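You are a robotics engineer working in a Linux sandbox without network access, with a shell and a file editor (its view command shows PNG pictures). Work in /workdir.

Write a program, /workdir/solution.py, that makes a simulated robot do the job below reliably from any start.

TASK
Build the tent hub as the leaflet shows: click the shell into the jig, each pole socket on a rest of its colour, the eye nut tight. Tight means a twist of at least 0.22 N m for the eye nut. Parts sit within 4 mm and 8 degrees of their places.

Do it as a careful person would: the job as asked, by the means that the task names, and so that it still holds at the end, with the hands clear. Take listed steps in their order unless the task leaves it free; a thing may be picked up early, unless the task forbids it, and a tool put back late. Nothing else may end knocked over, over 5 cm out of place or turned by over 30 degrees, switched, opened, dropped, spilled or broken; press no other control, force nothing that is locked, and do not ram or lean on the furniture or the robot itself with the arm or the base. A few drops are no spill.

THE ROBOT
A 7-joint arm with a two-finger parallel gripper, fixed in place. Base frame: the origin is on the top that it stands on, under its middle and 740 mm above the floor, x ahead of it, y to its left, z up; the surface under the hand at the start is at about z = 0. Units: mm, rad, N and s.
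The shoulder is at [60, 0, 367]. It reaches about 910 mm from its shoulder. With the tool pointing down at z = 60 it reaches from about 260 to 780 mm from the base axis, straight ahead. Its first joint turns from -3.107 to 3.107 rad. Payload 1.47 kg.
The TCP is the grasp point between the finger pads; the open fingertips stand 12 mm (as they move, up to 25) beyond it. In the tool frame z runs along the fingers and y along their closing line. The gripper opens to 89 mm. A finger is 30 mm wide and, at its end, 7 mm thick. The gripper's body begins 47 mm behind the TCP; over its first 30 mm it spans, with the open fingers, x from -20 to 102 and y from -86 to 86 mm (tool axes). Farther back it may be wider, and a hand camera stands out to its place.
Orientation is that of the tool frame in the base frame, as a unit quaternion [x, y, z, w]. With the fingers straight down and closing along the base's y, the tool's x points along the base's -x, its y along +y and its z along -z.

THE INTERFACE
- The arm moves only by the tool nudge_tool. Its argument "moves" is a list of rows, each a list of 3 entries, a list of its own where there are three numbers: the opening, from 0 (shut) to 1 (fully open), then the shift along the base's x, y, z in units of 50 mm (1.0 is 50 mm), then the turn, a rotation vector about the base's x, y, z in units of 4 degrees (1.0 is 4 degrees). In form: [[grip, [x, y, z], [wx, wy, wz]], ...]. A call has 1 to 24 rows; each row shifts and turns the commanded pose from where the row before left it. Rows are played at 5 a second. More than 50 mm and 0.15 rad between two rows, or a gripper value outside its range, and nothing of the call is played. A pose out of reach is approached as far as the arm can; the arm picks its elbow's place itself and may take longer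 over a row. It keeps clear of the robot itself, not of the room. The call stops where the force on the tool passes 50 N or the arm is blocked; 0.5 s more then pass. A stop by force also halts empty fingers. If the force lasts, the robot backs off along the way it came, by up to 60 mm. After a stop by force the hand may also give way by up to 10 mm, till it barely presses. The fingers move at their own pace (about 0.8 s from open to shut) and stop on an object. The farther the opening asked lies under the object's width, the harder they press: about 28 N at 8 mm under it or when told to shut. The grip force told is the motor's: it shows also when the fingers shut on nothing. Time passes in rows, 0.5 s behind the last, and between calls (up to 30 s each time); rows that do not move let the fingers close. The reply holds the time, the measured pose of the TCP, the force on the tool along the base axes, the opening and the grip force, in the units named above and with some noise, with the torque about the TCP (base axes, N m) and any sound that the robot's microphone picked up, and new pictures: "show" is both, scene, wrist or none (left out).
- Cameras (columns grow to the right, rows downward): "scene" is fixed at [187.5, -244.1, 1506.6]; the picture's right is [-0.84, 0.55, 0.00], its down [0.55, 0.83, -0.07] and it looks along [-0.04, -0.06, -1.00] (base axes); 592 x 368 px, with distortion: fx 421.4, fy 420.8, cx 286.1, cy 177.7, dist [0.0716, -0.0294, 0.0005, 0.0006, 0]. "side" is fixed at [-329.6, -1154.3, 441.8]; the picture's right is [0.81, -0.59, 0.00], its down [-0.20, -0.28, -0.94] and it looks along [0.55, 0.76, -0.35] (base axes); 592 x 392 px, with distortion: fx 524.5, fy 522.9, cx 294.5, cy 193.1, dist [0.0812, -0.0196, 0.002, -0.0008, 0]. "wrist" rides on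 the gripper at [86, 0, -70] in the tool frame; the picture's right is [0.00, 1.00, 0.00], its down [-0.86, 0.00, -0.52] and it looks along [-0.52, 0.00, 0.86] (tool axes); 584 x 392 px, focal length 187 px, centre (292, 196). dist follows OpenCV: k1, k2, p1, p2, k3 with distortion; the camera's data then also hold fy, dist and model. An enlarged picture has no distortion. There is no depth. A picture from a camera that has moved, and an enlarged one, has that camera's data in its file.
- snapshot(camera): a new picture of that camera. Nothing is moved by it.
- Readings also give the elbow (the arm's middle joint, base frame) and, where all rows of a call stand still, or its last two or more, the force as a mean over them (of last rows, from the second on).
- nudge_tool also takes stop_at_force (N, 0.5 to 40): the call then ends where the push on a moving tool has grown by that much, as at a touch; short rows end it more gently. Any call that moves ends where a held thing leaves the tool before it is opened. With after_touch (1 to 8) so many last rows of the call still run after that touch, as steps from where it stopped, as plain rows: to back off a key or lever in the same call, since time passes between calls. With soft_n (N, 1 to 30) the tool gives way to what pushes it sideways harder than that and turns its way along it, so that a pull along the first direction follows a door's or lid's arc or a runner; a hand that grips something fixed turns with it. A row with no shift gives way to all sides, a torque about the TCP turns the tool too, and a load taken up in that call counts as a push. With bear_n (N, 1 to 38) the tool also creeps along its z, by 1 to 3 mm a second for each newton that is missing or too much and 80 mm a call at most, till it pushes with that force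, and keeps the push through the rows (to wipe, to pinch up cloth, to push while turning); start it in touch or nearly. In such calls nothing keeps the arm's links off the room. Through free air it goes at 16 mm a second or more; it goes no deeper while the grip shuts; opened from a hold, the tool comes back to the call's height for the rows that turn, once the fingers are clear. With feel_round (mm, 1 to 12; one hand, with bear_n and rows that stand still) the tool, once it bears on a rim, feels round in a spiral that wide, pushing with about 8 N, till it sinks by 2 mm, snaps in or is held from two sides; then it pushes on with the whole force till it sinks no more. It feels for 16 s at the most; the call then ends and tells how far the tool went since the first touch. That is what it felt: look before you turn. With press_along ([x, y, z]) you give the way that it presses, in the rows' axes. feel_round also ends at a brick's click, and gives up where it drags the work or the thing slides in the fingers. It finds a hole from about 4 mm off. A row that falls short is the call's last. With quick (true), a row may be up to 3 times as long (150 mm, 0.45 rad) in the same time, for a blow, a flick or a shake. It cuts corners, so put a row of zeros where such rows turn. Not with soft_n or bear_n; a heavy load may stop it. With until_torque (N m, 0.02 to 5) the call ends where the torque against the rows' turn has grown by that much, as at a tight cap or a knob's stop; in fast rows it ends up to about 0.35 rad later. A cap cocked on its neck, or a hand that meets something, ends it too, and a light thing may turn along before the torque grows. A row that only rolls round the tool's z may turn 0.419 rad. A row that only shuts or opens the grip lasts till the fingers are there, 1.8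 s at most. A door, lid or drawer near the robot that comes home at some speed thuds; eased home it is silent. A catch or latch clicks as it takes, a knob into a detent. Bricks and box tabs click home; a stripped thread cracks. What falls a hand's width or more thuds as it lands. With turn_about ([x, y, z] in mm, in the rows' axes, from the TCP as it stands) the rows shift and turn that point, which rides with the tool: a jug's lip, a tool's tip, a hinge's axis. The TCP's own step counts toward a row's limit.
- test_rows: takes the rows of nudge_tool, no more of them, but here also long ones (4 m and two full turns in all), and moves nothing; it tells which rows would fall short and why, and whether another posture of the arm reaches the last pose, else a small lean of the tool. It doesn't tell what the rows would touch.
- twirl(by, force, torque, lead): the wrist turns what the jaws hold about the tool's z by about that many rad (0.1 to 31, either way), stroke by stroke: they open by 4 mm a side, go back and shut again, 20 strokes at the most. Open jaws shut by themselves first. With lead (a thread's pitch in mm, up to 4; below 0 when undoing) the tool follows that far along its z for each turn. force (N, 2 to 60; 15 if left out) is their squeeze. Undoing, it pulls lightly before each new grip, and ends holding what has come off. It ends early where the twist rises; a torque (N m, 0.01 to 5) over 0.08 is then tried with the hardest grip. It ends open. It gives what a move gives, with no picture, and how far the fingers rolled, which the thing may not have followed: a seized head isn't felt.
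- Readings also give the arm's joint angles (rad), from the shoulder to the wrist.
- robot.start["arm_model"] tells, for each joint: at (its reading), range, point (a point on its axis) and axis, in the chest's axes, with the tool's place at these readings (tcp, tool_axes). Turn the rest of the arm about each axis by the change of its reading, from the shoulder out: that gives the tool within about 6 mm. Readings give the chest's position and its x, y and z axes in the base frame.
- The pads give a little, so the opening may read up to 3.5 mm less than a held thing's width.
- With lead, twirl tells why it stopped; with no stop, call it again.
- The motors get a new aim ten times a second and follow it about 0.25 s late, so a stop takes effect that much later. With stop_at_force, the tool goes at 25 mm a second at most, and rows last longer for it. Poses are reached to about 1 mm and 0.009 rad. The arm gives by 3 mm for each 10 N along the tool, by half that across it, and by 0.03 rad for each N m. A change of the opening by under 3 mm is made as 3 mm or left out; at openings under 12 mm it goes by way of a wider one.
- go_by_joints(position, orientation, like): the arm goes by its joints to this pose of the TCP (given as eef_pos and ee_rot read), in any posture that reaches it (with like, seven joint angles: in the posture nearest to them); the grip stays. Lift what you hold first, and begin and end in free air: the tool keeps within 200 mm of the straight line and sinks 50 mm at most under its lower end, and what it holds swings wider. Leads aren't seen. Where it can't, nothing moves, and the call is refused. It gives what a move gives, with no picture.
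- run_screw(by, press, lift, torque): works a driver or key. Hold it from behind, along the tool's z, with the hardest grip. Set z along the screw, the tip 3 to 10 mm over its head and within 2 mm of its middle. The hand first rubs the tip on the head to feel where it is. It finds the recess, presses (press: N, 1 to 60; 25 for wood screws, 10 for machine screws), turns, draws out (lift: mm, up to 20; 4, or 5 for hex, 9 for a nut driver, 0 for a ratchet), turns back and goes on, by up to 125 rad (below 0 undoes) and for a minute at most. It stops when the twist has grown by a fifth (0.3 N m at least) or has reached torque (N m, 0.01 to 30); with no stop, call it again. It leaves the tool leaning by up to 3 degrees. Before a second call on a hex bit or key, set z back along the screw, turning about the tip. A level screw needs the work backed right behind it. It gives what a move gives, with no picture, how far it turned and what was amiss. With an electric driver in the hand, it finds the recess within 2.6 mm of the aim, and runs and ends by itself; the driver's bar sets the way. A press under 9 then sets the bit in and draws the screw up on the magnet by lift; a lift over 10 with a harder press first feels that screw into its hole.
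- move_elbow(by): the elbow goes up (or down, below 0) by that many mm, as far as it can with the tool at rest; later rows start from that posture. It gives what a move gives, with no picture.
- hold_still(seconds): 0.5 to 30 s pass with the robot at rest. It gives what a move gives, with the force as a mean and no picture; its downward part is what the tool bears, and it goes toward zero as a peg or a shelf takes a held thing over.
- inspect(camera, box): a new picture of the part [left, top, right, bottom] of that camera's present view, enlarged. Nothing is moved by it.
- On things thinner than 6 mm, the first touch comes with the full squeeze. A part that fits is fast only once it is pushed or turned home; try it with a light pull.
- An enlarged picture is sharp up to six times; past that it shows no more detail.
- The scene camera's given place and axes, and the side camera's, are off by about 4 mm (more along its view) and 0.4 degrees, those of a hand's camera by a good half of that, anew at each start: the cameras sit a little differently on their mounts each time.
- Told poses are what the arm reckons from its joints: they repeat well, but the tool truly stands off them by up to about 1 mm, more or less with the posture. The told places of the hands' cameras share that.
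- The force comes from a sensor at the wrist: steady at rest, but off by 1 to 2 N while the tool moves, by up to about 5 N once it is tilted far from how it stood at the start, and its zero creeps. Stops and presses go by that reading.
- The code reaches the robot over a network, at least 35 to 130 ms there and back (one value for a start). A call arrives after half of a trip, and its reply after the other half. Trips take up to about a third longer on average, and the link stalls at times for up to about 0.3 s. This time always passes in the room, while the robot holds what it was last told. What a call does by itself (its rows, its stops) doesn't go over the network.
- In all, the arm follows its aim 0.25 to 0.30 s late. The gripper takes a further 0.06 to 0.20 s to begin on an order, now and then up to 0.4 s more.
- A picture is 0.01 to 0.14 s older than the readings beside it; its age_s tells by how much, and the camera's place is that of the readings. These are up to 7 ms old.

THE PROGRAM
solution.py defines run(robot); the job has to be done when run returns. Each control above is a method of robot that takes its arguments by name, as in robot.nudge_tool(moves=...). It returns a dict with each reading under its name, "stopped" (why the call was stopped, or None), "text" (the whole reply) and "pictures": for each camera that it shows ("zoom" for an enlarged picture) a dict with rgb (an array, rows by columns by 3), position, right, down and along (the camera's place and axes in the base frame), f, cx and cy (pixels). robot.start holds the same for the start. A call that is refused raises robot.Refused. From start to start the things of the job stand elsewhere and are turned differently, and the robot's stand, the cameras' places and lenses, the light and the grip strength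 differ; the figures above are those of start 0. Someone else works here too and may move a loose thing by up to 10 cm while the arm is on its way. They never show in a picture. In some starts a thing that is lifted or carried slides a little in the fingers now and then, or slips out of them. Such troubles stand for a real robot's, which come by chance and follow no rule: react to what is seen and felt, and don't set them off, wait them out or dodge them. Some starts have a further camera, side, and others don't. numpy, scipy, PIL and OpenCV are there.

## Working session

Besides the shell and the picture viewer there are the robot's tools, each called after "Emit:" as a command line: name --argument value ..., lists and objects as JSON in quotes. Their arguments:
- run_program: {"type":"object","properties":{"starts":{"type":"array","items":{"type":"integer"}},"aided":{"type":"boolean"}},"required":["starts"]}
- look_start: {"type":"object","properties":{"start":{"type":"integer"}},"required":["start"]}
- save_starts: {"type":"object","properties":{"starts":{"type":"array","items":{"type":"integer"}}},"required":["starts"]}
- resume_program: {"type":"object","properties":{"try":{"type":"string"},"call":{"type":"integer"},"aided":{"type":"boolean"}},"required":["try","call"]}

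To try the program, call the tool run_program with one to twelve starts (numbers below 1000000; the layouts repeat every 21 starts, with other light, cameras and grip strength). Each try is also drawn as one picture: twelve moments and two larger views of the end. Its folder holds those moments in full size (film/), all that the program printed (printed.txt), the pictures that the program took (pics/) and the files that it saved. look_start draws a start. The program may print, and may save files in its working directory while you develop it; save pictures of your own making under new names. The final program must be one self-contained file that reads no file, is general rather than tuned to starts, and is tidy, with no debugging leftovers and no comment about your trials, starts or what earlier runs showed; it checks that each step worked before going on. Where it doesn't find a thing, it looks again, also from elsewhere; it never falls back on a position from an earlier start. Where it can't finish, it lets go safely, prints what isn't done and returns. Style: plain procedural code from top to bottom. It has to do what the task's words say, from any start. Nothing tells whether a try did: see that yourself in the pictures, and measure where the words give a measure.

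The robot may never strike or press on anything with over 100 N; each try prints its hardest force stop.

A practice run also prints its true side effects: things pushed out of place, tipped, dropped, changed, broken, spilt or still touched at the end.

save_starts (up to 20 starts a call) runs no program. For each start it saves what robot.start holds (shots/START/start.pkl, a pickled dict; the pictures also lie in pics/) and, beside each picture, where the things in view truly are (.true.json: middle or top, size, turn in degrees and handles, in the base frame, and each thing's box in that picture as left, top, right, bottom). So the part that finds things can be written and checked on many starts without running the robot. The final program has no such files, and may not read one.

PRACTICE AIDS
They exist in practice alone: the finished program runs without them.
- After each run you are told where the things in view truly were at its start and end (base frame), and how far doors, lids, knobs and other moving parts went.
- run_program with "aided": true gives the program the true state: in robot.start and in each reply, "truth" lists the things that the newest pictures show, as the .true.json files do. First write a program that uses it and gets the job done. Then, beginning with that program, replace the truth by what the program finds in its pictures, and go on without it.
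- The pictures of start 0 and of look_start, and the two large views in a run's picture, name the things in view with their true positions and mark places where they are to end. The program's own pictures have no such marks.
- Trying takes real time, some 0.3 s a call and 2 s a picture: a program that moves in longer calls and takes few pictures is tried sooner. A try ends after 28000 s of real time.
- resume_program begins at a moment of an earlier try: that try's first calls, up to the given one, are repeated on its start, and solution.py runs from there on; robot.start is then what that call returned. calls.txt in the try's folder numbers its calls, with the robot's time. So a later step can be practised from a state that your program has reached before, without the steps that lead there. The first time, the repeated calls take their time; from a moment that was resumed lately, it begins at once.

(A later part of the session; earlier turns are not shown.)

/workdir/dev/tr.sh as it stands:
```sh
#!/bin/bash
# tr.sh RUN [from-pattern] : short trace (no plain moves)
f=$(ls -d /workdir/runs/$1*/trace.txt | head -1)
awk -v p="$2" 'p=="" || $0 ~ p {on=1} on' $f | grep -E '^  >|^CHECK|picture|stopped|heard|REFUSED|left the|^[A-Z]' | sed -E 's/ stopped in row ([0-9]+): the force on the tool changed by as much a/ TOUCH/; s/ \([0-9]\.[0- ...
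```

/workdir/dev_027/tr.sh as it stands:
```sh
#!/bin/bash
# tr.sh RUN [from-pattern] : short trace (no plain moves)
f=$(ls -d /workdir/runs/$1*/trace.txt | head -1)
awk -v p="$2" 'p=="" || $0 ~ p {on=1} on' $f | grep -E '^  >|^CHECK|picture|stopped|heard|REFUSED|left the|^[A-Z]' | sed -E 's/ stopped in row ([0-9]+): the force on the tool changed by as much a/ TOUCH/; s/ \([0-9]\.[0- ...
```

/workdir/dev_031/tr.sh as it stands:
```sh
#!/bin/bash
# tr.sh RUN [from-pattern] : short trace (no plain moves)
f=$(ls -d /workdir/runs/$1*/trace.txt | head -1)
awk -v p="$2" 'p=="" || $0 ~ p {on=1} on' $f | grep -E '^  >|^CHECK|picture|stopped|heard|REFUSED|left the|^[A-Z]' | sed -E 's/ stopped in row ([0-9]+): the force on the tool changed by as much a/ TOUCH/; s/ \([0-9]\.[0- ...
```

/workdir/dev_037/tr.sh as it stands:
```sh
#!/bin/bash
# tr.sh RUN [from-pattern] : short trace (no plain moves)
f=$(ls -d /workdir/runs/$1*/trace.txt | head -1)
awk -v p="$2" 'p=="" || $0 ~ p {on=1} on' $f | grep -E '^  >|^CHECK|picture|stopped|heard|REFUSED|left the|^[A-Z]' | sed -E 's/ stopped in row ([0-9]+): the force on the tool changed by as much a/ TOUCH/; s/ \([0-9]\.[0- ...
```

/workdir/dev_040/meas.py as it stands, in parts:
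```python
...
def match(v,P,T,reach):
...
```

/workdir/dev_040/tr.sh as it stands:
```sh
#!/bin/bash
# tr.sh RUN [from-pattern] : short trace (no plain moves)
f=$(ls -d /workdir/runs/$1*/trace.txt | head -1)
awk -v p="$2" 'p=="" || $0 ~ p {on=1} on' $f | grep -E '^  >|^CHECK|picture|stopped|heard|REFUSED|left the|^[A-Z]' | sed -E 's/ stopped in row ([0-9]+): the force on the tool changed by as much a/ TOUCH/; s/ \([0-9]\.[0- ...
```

```bash
cd /workdir; ls runs | tail -20; W=170 dev/tr.sh 040_start72 'CHECKPOINT handle red' | head -70; python3 - <<'E'
import re,glob,collections,numpy as np
d=collections.defaultdict(list)
for f in glob.glob('/workdir/runs/03[89]*/trace.txt')+glob.glob('/workdir/runs/040*/trace.txt'):
    prev=''
    for l in open(f):
        m=re.match(r'  > refit (.*) q ([\d.]+)',l)
        if m and ' picture ' in prev: d[m[1]].append(float(m[2]))
        prev=l
for k,v in d.items(): print(k,len(v),np.sort(v)[:14])
E
```

```text
039_start50
039_start52
039_start53
039_start54
040_start55
040_start57
040_start58
040_start63
040_start64
040_start65
040_start66
040_start67
040_start68
040_start69
040_start70
040_start72
041_start69
042_start69
043_start69
044_start69
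CHECKPOINT handle red socket call 79
  > plan_pick red socket seat cost 2.5 [399.5 266.9  27.2] tilt 0.0 yaw 45.2 op 29.8
[p22]   > refit red socket q 0.57 [402.9 271.3   8.9] tilt 90.0 yaw -134.5 moved [-0.2  0.9 -0. ]
  > refit red socket q 0.62 [400.9 139.5   8.9] tilt 89.8 yaw -14.7 moved [-0.6  0.1  0. ]
  > plan_pick red socket seat cost 1.0 [399.3 267.7  27.2] tilt 0.0 yaw 45.5 op 29.8
  > pick red socket seat True
89 go_by   t217 [467.4 117.1 107.1] F [1.1, -2.2, -0.4] T 0.01 w 0.0 22.3 [ 0.28  0.29 -0.    2.43  0.    0.42 -0.31] the held thing left the tool; the commanded pose is 
[p23] [p24] [p25]   > locate red socket mark 0.11 [396.3 123.8   8.8] tilt 89.9 yaw -17.4
  > plan_pick red socket seat cost inf False op None
  > plan_pick red socket seat cost inf False op None
  > plan_pick red socket shift cost inf False op None
  > plan_pick red socket shift cost inf False op None
CHECKPOINT handle red socket call 99
[p26]   > refit red socket q 0.60 [396.5 123.6   9. ] tilt 90.0 yaw -17.1 moved [ -4.4 -15.9   0.1]
  > refit socket rest q 0.42 [317.1  84.4  -0. ] tilt 0.0 yaw -45.0 moved [-1.1  0.  -0. ]
  > refit blue socket q 0.63 [299.8  96.2  17. ] tilt 90.0 yaw 44.3 moved [-0.9  0.7 -0. ]
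  > refit blue socket q 0.14 [505.8  99.7   9. ] tilt 89.9 yaw 21.6 moved [ 3.1 -3.   0. ]
  > refit red socket q 0.60 [396.5 123.5   8.8] tilt 89.9 yaw -17.1 moved [ 0.1 -0.3  0. ]
  > plan_pick red socket shift cost 3.3 [401.3 122.1  27.3] tilt 0.0 yaw -17.1 op 29.8
  > plan_pick red socket seat cost 3.6 [401.3 122.1  27.3] tilt 0.0 yaw -17.1 op 29.8
  > plan_pick red socket seat cost 3.6 [401.2 122.   27.1] tilt 0.0 yaw -17.1 op 29.8
CHECKPOINT handle red socket call 102
  > plan_pick red socket seat cost 3.6 [401.3 122.1  27.3] tilt 0.0 yaw -17.1 op 29.8
[p27]   > refit red socket q 0.65 [396.5 123.6   9. ] tilt 90.0 yaw -17.4 moved [0. 0. 0.]
  > refit socket rest q 0.42 [316.1  85.6  -0. ] tilt 0.0 yaw -45.0 moved [-1.   1.2 -0. ]
  > refit blue socket q 0.44 [299.9  96.4  17. ] tilt 90.0 yaw 44.7 moved [ 0.1  0.2 -0. ]
  > refit red socket q 0.65 [396.5 123.6   8.8] tilt 89.9 yaw -17.3 moved [0.  0.1 0. ]
  > plan_pick red socket seat cost 2.8 [406.1 120.6  27.3] tilt 0.0 yaw -17.4 op 29.8
  > pick red socket seat True
[p28]   > examine_held red socket True [-9.7  0.  19. ] change [0.1 0.1 0. ] turn [ 0.  -0.1  0. ] q [0.64 0.64 0.65 0.65]
118 nudge 13 {'stop_at_force': 4} t274 [ 502.  -189.5   45.3] F [0.1, -0.2, 0.3] T 0.0 w 17.9 28.2  stopped in row 13: the force on the tool changed by as much  
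  > set_down left 0.7 part [ 505.  -180.8   26.7] tilt 88.7 yaw -104.9 target [ 505.4 -180.3   26. ] tilt 88.5 yaw -105.1
[p29]   > in_place red socket True q 0.60 off [-0.5  0.7 -0. ] turn [-0.5  0.1  0.2]
  > plan_pick red socket seat cost 5.1 [406.  120.6  27.1] tilt 0.0 yaw 162.7 op 29.8
CHECKPOINT handle red socket call 121
  > plan_pick red socket seat cost 5.1 [406.  120.6  27.1] tilt 0.0 yaw 162.7 op 29.8
[p30]   > refit red socket q 0.07 [396.1 124.5   8.8] tilt 89.9 yaw -16.5 moved [-0.4  1.  -0. ]
  > pick red socket seat False
[p31] [p32] [p33]   > locate red socket mark -0.27 [497.3 103.2  32.2] tilt 57.2 yaw -151.9
[p34]   > adopt  best left: [(-0.18, 'red socket', array([ 422., -145.,   21.])), (-0.27, 'red socket', array([ 416., -120.,   21.]))]
[p35]   > adopt  best left: [(-0.18, 'red socket', array([ 422., -145.,   21.])), (-0.19, 'red socket', array([ 424., -144.,   21.]))]
[p36]   > adopt  best left: [(-0.18, 'red socket', array([ 422., -145.,   21.])), (-0.19, 'red socket', array([ 424., -144.,   21.]))]
[p37]   > adopt  best left: [(-0.18, 'red socket', array([ 422., -145.,   21.])), (-0.19, 'red socket', array([ 424., -144.,   21.]))]
[p38]   > adopt  best left: [(-0.18, 'red socket', array([ 422., -145.,   21.])), (-0.19, 'red socket', array([ 424., -144.,   21.]))]
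[p39]   > adopt  best left: [(-0.18, 'red socket', array([ 422., -145.,   21.])), (-0.19, 'red socket', array([ 424., -144.,   21.]))]
[p40]   > adopt  best left: [(-0.18, 'red socket', array([ 422., -145.,   21.])), (-0.19, 'red socket', array([ 424., -144.,   21.]))]
[p41]   > adopt  best left: [(-0.18, 'red socket', array([ 422., -145.,   21.])), (-0.19, 'red socket', array([ 424., -144.,   21.]))]
[p42]   > adopt  best left: [(-0.18, 'red socket', array([ 422., -145.,   21.])), (-0.19, 'red socket', array([ 424., -144.,   21.]))]
[p43]   > adopt  best left: [(-0.18, 'red socket', array([ 422., -145.,   21.])), (-0.19, 'red socket', array([ 424., -144.,   21.]))]
[p44]   > adopt  best left: [(-0.18, 'red socket', array([ 422., -145.,   21.])), (-0.19, 'red socket', array([ 424., -144.,   21.]))]
[p45]   > adopt  best left: [(-0.18, 'red socket', array([ 422., -145.,   21.])), (-0.19, 'red socket', array([ 424., -144.,   21.]))]
[p46]   > adopt  best left: [(-0.18, 'red socket', array([ 422., -145.,   21.])), (-0.19, 'red socket', array([ 424., -144.,   21.]))]
[p47]   > adopt  best left: [(-0.18, 'red socket', array([ 422., -145.,   21.])), (-0.19, 'red socket', array([ 424., -144.,   21.]))]
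[p48]   > adopt  best left: [(-0.18, 'red socket', array([ 422., -145.,   21.])), (-0.19, 'red socket', array([ 424., -144.,   21.]))]
[p49]   > adopt  best left: [(-0.18, 'red socket', array([ 422., -145.,   21.])), (-0.19, 'red socket', array([ 424., -144.,   21.]))]
[p50]   > adopt  best left: [(-0.18, 'red socket', array([ 422., -145.,   21.])), (-0.19, 'red socket', array([ 424., -144.,   21.]))]
[p51]   > adopt  best left: [(-0.18, 'red socket', array([ 422., -145.,   21.])), (-0.19, 'red socket', array([ 424., -144.,   21.]))]
[p52]   > adopt  best left: [(-0.18, 'red socket', array([ 422., -145.,   21.])), (-0.19, 'red socket', array([ 424., -144.,   21.]))]
[p53]   > adopt  best left: [(-0.18, 'red socket', array([ 422., -145.,   21.])), (-0.19, 'red socket', array([ 424., -144.,   21.]))]
[p54]   > adopt  best left: [(-0.18, 'red socket', array([ 422., -145.,   21.])), (-0.19, 'red socket', array([ 424., -144.,   21.]))]
[p55]   > adopt  best left: [(-0.18, 'red socket', array([ 422., -145.,   21.])), (-0.19, 'red socket', array([ 424., -144.,   21.]))]
[p56]   > adopt  best left: [(-0.18, 'red socket', array([ 422., -145.,   21.])), (-0.19, 'red socket', array([ 424., -144.,   21.]))]
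[p57]   > adopt  best left: [(-0.18, 'red socket', array([ 422., -145.,   21.])), (-0.19, 'red socket', array([ 424., -144.,   21.]))]
[p58]   > adopt  best left: [(-0.18, 'red socket', array([ 422., -145.,   21.])), (-0.19, 'red socket', array([ 424., -144.,   21.]))]
[p59]   > adopt  best left: [(-0.18, 'red socket', array([ 422., -145.,   21.])), (-0.19, 'red socket', array([ 424., -144.,   21.]))]
[p60]   > adopt  best left: [(-0.18, 'red socket', array([ 422., -145.,   21.])), (-0.19, 'red socket', array([ 424., -144.,   21.]))]
[p61]   > adopt  best left: [(-0.18, 'red socket', array([ 422., -145.,   21.])), (-0.19, 'red socket', array([ 424., -144.,   21.]))]
[p62]   > adopt  best left: [(-0.18, 'red socket', array([ 422., -145.,   21.])), (-0.19, 'red socket', array([ 424., -144.,   21.]))]
[p63]   > adopt  best left: [(-0.18, 'red socket', array([ 422., -145.,   21.])), (-0.19, 'red socket', array([ 424., -144.,   21.]))]
  > adopt  best left: [(-0.18, 'red socket', array([ 422., -145.,   21.])), (-0.19, 'red socket', array([ 424., -144.,   21.]))]
shell 28 [0.45 0.47 0.47 0.48 0.49 0.5  0.5  0.5  0.5  0.51 0.51 0.51 0.52 0.52]
buffer ring 29 [0.07 0.65 0.65 0.65 0.66 0.67 0.67 0.67 0.67 0.68 0.68 0.69 0.7  0.7 ]
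red socket 75 [0.07 0.47 0.48 0.48 0.49 0.49 0.5  0.5  0.51 0.51 0.51 0.51 0.52 0.52]
blue socket 136 [0.05 0.05 0.06 0.4  0.41 0.42 0.44 0.45 0.46 0.46 0.47 0.47 0.47 0.47]
cover 29 [0.47 0.48 0.48 0.49 0.5  0.52 0.53 0.53 0.53 0.54 0.54 0.54 0.55 0.56]
washer 29 [0.56 0.56 0.58 0.59 0.59 0.59 0.59 0.6  0.61 0.62 0.62 0.62 0.63 0.63]
eye nut 76 [0.16 0.22 0.25 0.26 0.31 0.36 0.39 0.39 0.41 0.42 0.43 0.43 0.44 0.44]
```

```bash
cd /workdir; for f in runs/03[789]*/trace.txt runs/040*/trace.txt; do grep -n -B7 'pick .* False (' $f | grep -v plan_pick | grep -E 'pick |refit|nudge' | awk -v f=$(basename $(dirname $f)) '{a[NR]=$0} /> pick/ {print f, substr(a[NR-1],1,110), "|", substr($0,1,50)}'; done; grep -h 'in_place' runs/03[789]*/trace.txt runs/040*/trace.txt | awk '{n=$3; if ($4!="True" && $4!="False") {r=$5; q=$7} else {r=$4; q=$6}; print n, r, q}' | sort -k1,1 -k3,3n | awk '{k=$1" "$2; if (c[k]++<8) s[k]=s[k]" "$3; n[k]++} END {for (k in s) print k, n[k], s[k]}'
```

```text
037_start26 323-215 nudge 2  t437 [391.2 116.5  93. ] F [-0.4, -0.4, -0.8] T 0.0 w 24.0 0.1    | 324:  > pick blue socket seat False (3.3s)
037_start26 332-  > refit blue socket q 0.10 [394.3 120.7  17. ] tilt 89.9 yaw -127.3 moved [-0.7 -1.1  0. ] (0.2s) | 333:  > pick blue socket seat False (1.4s)
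037_start32 45-  > refit shell q 0.13 [ 673.6 -240.    -0. ] tilt 0.0 yaw 12.1 moved [ 11.5 -23.8  -0.1] (0.5s) | 46:  > pick shell seat False (1.4s)
037_start36 73-  > refit shell q 0.15 [ 408.3 -392.1    0. ] tilt 0.0 yaw 31.4 moved [17.5 13.1 -0. ] (1.3s) | 74:  > pick shell seat False (2.2s)
037_start38 70-  > refit shell q 0.05 [ 683.2 -295.3    0. ] tilt 0.3 yaw 45.3 moved [-0.8 -0.   0. ] (0.8s) | 71:  > pick shell seat False (1.9s)
038_start44 531-  > refit eye nut q 0.22 [ 561.9 -304.3   15. ] tilt 76.0 yaw 140.5 moved [45.9 -2.7  0.1] (0.6s) | 532:  > pick eye nut stand False (2.1s)
038_start44 703-  > refit eye nut q 0.25 [ 576.2 -302.8   15. ] tilt 76.0 yaw -95.3 moved [-19.9  36.4   0.1] (0.7s) | 704:  > pick eye nut stand False (3.8s)
038_start44 957-  > refit eye nut q 0.16 [ 492.7 -315.6   15. ] tilt 75.9 yaw -1.2 moved [ 1.5  0.9 -0. ] (0.6s) | 958:  > pick eye nut stand False (2.4s)
038_start46 153-  > refit blue socket q 0.48 [ 483.3 -419.1    9. ] tilt 89.9 yaw -112.2 moved [ 0.5  0.3 -0. ] (0.0s) | 155:  > pick red socket seat False (3.9s)
038_start46 420-  > refit eye nut q 0.49 [ 326.9 -170.9   15. ] tilt 76.0 yaw 41.0 moved [ 28.8 -10.3  -0.1] (0.8s) | 422:  > pick eye nut stand False (3.2s)
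038_start60 313-  > refit socket rest q 0.38 [ 13.5 278.2  -0. ] tilt 0.0 yaw -1.8 moved [ 0.3  0.  -0. ] (0.6s) | 314:  > pick blue socket shift False (11.1s)
038_start60 352-  > refit blue socket q 0.52 [180.3 194.4   9. ] tilt 89.9 yaw -73.3 moved [-0.8  1.2  0. ] (0.3s) | 353:  > pick blue socket shift False (10.5s)
038_start60 390-  > refit socket rest q 0.38 [ 13.8 277.6  -0.1] tilt 0.1 yaw -1.8 moved [ 0.3 -0.3 -0. ] (0.6s) | 391:  > pick blue socket shift False (10.7s)
039_start43 277-184 nudge 2  t363 [285.5 150.7  93.8] F [-0.4, -0.3, -0.2] T 0.02 w 29.6 0.0    | 278:  > pick blue socket seat False (3.4s)
039_start47 97-  > refit buffer ring q 0.07 [  10.5 -531.3   -0.1] tilt 0.5 yaw -0.1 moved [ 0. -1. -0.] (0.0s) | 98:  > pick buffer ring seat False (1.3s)
039_start50 157-108 nudge 2  t248 [276.1 126.5  94.9] F [-0.2, 0.0, 0.5] T -0.01 w 29.6 0.1    | 158:  > pick red socket seat False (3.9s)
039_start53 185-127 nudge 2  t273 [315.5 296.1  85.1] F [0.0, 0.0, 0.2] T -0.01 w 30.0 0.1    | 186:  > pick blue socket seat False (3.6s)
039_start53 196-  > refit blue socket q 0.05 [314.6 299.8   9. ] tilt 90.0 yaw -61.1 moved [0.6 0.1 0. ] (0.2s) | 197:  > pick blue socket seat False (1.8s)
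040_start57 307-205 nudge 2  t411 [ 396.1 -145.7   91.4] F [-0.2, -0.2, -0.1] T -0.01 w 25.9 0.0    | 308:  > pick blue socket seat False (2.9s)
040_start64 297-195 nudge 2  t404 [285.4 151.7  93.3] F [0.2, 0.0, 0.1] T -0.01 w 29.6 0.0    | 298:  > pick blue socket seat False (3.9s)
040_start66 244-  > refit blue socket q 0.06 [ 72.6 309.4   9. ] tilt 89.8 yaw -133.5 moved [0.2 0.4 0. ] (0.2s) | 245:  > pick blue socket seat False (1.6s)
040_start67 154-  > refit blue socket q 0.50 [ 485.  -421.4    9. ] tilt 89.8 yaw -111.5 moved [-0.1  0.7 -0. ] (0.0s) | 156:  > pick red socket seat False (2.9s)
040_start69 184-123 nudge 2  t258 [355.8 175.2 100. ] F [0.2, -0.3, -0.3] T -0.02 w 30.0 0.0    | 185:  > pick blue socket seat False (3.1s)
040_start69 227-  > refit blue socket q 0.05 [359.2 171.8   9. ] tilt 89.8 yaw 145.6 moved [-0.4 -0.2 -0. ] (0.2s) | 228:  > pick blue socket seat False (1.8s)
040_start69 570-  > refit eye nut q 0.26 [ 464.2 -369.8   15. ] tilt 76.0 yaw -179.3 moved [  4.5 -14.   -0. ] (0.4s) | 571:  > pick eye nut stand False (2.8s)
040_start72 191-  > refit red socket q 0.07 [396.1 124.5   8.8] tilt 89.9 yaw -16.5 moved [-0.4  1.  -0. ] (0.1s) | 192:  > pick red socket seat False (1.6s)
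blue True 267  0.38 0.39 0.39 0.40 0.40 0.40 0.41 0.41
buffer True 36  0.73 0.74 0.74 0.74 0.74 0.74 0.74 0.74
washer True 33  0.36 0.60 0.60 0.61 0.61 0.61 0.62 0.62
red True 136  0.40 0.41 0.41 0.42 0.43 0.43 0.44 0.44
cover True 33  0.56 0.57 0.58 0.58 0.59 0.60 0.60 0.60
```

```bash
cd /workdir; for x in 039_start43:278 039_start50:158 040_start57:308 040_start64:298; do echo == $x; f=runs/${x%:*}/trace.txt; n=${x#*:}; sed -n "$((n-10)),$((n+8))p" $f | cut -c1-170; done
```

```text
== 039_start43:278
  > plan_pick blue socket seat cost 3.9 [285.  150.8  35.4] tilt 0.0 yaw 45.1 op 29.8 (1.2s)
176 nudge 1  t352 [286.5 151.1  93.5] F [-0.1, -0.5, -0.1] T 0.01 w 30.1 0.1   
177 nudge 4 {'stop_at_force': 6} t354 [286.6 150.8  56. ] F [-0.3, -0.6, -0.4] T 0.02 w 30.1 0.0   
178 nudge 1  t355 [286.7 151.7  55.9] F [-0.5, -0.7, 0.0] T 0.02 w 30.1 0.1   
179 nudge 1  t356 [285.4 151.2  55.9] F [-0.4, -0.6, 0.2] T 0.02 w 30.1 0.1   
180 nudge 1  t357 [285.5 151.1  55.9] F [-0.3, -0.4, 0.6] T 0.02 w 30.1 0.1   
181 nudge 9 {'stop_at_force': 4} t360 [286.  151.7  35.5] F [-0.1, -0.2, -0.2] T 0.02 w 30.1 0.1   
182 nudge 1  t361 [285.9 151.7  35.5] F [-0.5, 0.2, -0.1] T 0.04 w 25.3 27.7   mean force: [0.0, -0.52, 0.11]
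183 nudge 1  t362 [285.9 151.7  35.5] F [0.1, -0.3, -0.2] T 0.03 w 29.6 0.0   mean force: [-0.06, -0.42, -0.02]
184 nudge 2  t363 [285.5 150.7  93.8] F [-0.4, -0.3, -0.2] T 0.02 w 29.6 0.0   
  > pick blue socket seat False (3.4s)
  > plan_pick blue socket seat cost 5.2 [287.2 153.   38.3] tilt 14.0 yaw 45.1 op 29.8 (1.1s)
CHECKPOINT handle blue socket call 184
  > plan_pick blue socket seat cost 5.2 [287.2 153.   38.3] tilt 14.0 yaw 45.1 op 29.8 (1.0s)
185 go_by   t367 [288.6 153.7  97.3] F [0.0, -0.4, -0.3] T 0.01 w 29.6 0.1 [ 0.65  0.08 -0.03  2.73 -0.07  0.56 -0.11]  
186 nudge 1  t368 [288.6 153.8  97.3] F [-0.2, -0.6, -0.2] T 0.01 w 29.6 0.1   mean force: [-0.17, -0.44, -0.19]
187 picture 40 wrist zoom 1.9
  > refit blue socket q 0.53 [288.4 154.8  17. ] tilt 89.6 yaw -134.9 moved [-0.1  0.5 -0. ] (0.3s)
  > refit socket rest q 0.42 [282.5 120.1  -0. ] tilt 0.1 yaw -45.1 moved [ 0.2  0.6 -0. ] (0.6s)
== 039_start50:158
  > refit red socket q 0.52 [273.3 123.8  17. ] tilt 89.8 yaw 45.0 moved [ 0.2  1.  -0. ] (0.4s)
  > refit socket rest q 0.43 [318.9  84.    0. ] tilt 0.0 yaw -44.8 moved [ 0.5 -0.6 -0. ] (0.8s)
  > refit blue socket q 0.52 [301.3  96.   17. ] tilt 89.8 yaw 44.4 moved [-0.3  1.2  0. ] (0.1s)
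  > plan_pick red socket seat cost 4.7 [275.7 126.2  36.9] tilt 7.0 yaw 45.0 op 29.8 (1.1s)
103 nudge 2  t240 [275.6 127.4  95.3] F [0.1, 0.2, 0.6] T -0.01 w 29.6 0.1   
104 nudge 4 {'stop_at_force': 6} t242 [276.1 127.4  57.4] F [-0.3, 0.6, 0.3] T 0.0 w 29.6 0.1   
105 nudge 9 {'stop_at_force': 4} t244 [276.1 127.1  36.5] F [0.1, 0.2, 0.5] T 0.0 w 29.6 0.0   
106 nudge 1  t246 [276.  127.   36.6] F [-0.1, -0.1, 0.8] T -0.06 w 25.2 28.0   mean force: [-0.18, 0.0, 1.16]
107 nudge 1  t247 [276.  127.   36.5] F [-0.1, -0.2, 0.6] T -0.01 w 29.6 0.1   mean force: [-0.12, -0.12, 0.47]
108 nudge 2  t248 [276.1 126.5  94.9] F [-0.2, 0.0, 0.5] T -0.01 w 29.6 0.1   
  > pick red socket seat False (3.9s)
  > plan_pick red socket seat cost 5.6 [279.2 129.7  39.1] tilt 21.0 yaw 45.0 op 29.8 (1.1s)
CHECKPOINT handle red socket call 108
  > plan_pick red socket seat cost 5.6 [279.2 129.7  39.1] tilt 21.0 yaw 45.0 op 29.8 (1.1s)
109 go_by   t252 [279.3 130.5  97.3] F [0.1, 0.5, 0.6] T -0.01 w 29.6 0.1 [ 0.63  0.11 -0.04  2.7  -0.11  0.7  -0.11]  
110 nudge 1  t252 [279.4 130.7  97.2] F [0.0, 0.1, 0.7] T -0.01 w 29.6 0.0   mean force: [-0.07, 0.11, 0.64]
111 picture 26 wrist zoom 2.1
  > refit red socket q 0.52 [273.4 123.8  17. ] tilt 89.8 yaw 45.2 moved [ 0.  -0.1 -0. ] (0.6s)
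  > refit socket rest q 0.40 [319.3  84.1   0. ] tilt 0.1 yaw -44.7 moved [ 0.4  0.1 -0. ] (0.8s)
== 040_start57:308
198 picture 51 wrist zoom 2.2
  > refit blue socket q 0.51 [ 385.7 -142.5    9. ] tilt 90.0 yaw -24.8 moved [-0.1 -2.5 -0. ] (0.4s)
  > plan_pick blue socket seat cost 7.0 [ 395.5 -145.1   28.9] tilt 5.0 yaw -24.9 op 24.3 (0.9s)
199 nudge 1  t403 [ 396.5 -145.5   87.2] F [0.2, -0.1, 0.0] T -0.01 w 25.9 0.0   
200 nudge 1  t404 [ 396.7 -145.5   87.3] F [0.1, -0.3, 0.2] T -0.01 w 25.9 0.0   mean force: [0.12, -0.17, 0.2]
201 nudge 4 {'stop_at_force': 6} t406 [ 396.  -146.1   49. ] F [0.1, -0.4, 0.3] T -0.01 w 25.9 0.0   
202 nudge 8 {'stop_at_force': 4} t408 [ 396.8 -145.9   32.7] F [0.2, -0.1, 0.3] T 0.01 w 25.9 0.1  stopped in row 8: the force on the tool changed by as much a 
203 nudge 1  t409 [ 396.7 -145.9   33.8] F [-0.2, -0.2, 0.1] T 0.01 w 25.9 0.2   
204 nudge 1  t410 [ 396.8 -145.9   33.8] F [-0.2, -0.2, 0.1] T 0.01 w 25.9 0.1   mean force: [-0.08, -0.17, 0.11]
205 nudge 2  t411 [ 396.1 -145.7   91.4] F [-0.2, -0.2, -0.1] T -0.01 w 25.9 0.0   
  > pick blue socket seat False (2.9s)
  > plan_pick blue socket seat cost 9.0 [ 389.5 -142.1   31.8] tilt 14.8 yaw -23.6 op 24.3 (1.6s)
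CHECKPOINT handle blue socket call 205
  > plan_pick blue socket seat cost 9.0 [ 389.5 -142.1   31.8] tilt 14.8 yaw -23.6 op 24.3 (1.7s)
206 go_by   t416 [ 390.7 -142.6   90. ] F [-0.1, 0.0, 0.3] T 0.0 w 25.9 0.1 [ 0.16  0.24 -0.43  2.81  0.25 -0.11 -0.08]  
207 nudge 1  t417 [ 391.  -142.7   89.9] F [-0.1, 0.3, 0.2] T -0.01 w 25.9 0.0   mean force: [-0.09, 0.21, 0.17]
208 picture 52 wrist zoom 2.2
  > refit blue socket q 0.57 [ 385.5 -142.2    9. ] tilt 90.0 yaw -24.8 moved [-0.1  0.3  0. ] (0.3s)
  > plan_pick blue socket seat cost 6.8 [ 394.4 -146.3   31.6] tilt 28.0 yaw -24.8 op 29.8 (0.9s)
== 040_start64:298
189 picture 49 wrist zoom 1.9
  > refit blue socket q 0.49 [288.  155.3  17. ] tilt 89.7 yaw -135.2 moved [0.5 0.7 0. ] (0.5s)
  > refit socket rest q 0.45 [281.9 120.6  -0. ] tilt 0.0 yaw -45.4 moved [-1.4  0.2 -0. ] (0.7s)
  > plan_pick blue socket seat cost 3.9 [284.4 151.8  35.4] tilt 0.0 yaw 44.8 op 29.8 (1.3s)
190 nudge 2  t396 [286.1 151.8  93.2] F [-0.1, 0.4, 0.0] T 0.0 w 30.0 0.0   
191 nudge 4 {'stop_at_force': 6} t398 [285.7 151.9  55.4] F [0.1, -0.1, 0.3] T 0.0 w 30.0 0.1   
192 nudge 9 {'stop_at_force': 4} t401 [285.8 151.5  35.3] F [0.0, 0.0, 0.2] T 0.01 w 30.0 0.0   
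193 nudge 1  t402 [285.8 151.6  35.3] F [-0.8, 0.9, 0.7] T 0.0 w 25.3 27.9   mean force: [-0.26, 0.28, 0.38]
194 nudge 1  t403 [285.8 151.5  35.3] F [0.0, 0.1, 0.1] T 0.0 w 29.6 0.1   mean force: [-0.19, 0.25, 0.24]
195 nudge 2  t404 [285.4 151.7  93.3] F [0.2, 0.0, 0.1] T -0.01 w 29.6 0.0   
  > pick blue socket seat False (3.9s)
  > plan_pick blue socket seat cost 5.2 [286.6 154.   38.3] tilt 14.0 yaw 44.8 op 29.8 (1.0s)
CHECKPOINT handle blue socket call 195
  > plan_pick blue socket seat cost 5.2 [286.6 154.   38.3] tilt 14.0 yaw 44.8 op 29.8 (1.0s)
196 go_by   t408 [288.  153.6  96.3] F [-0.4, -0.4, 0.2] T -0.02 w 29.6 0.1 [ 0.74  0.09 -0.12  2.73 -0.06  0.56 -0.11]  
197 nudge 1  t409 [288.2 153.5  96.5] F [-0.2, 0.0, 0.0] T -0.02 w 29.6 0.0   mean force: [-0.26, -0.07, -0.05]
198 picture 50 wrist zoom 1.9
  > refit blue socket q 0.56 [287.6 154.7  17. ] tilt 89.7 yaw -135.2 moved [-0.3 -0.6 -0. ] (0.3s)
  > refit socket rest q 0.42 [282.1 120.4  -0. ] tilt 0.1 yaw -45.5 moved [ 0.2 -0.2 -0. ] (0.6s)
```

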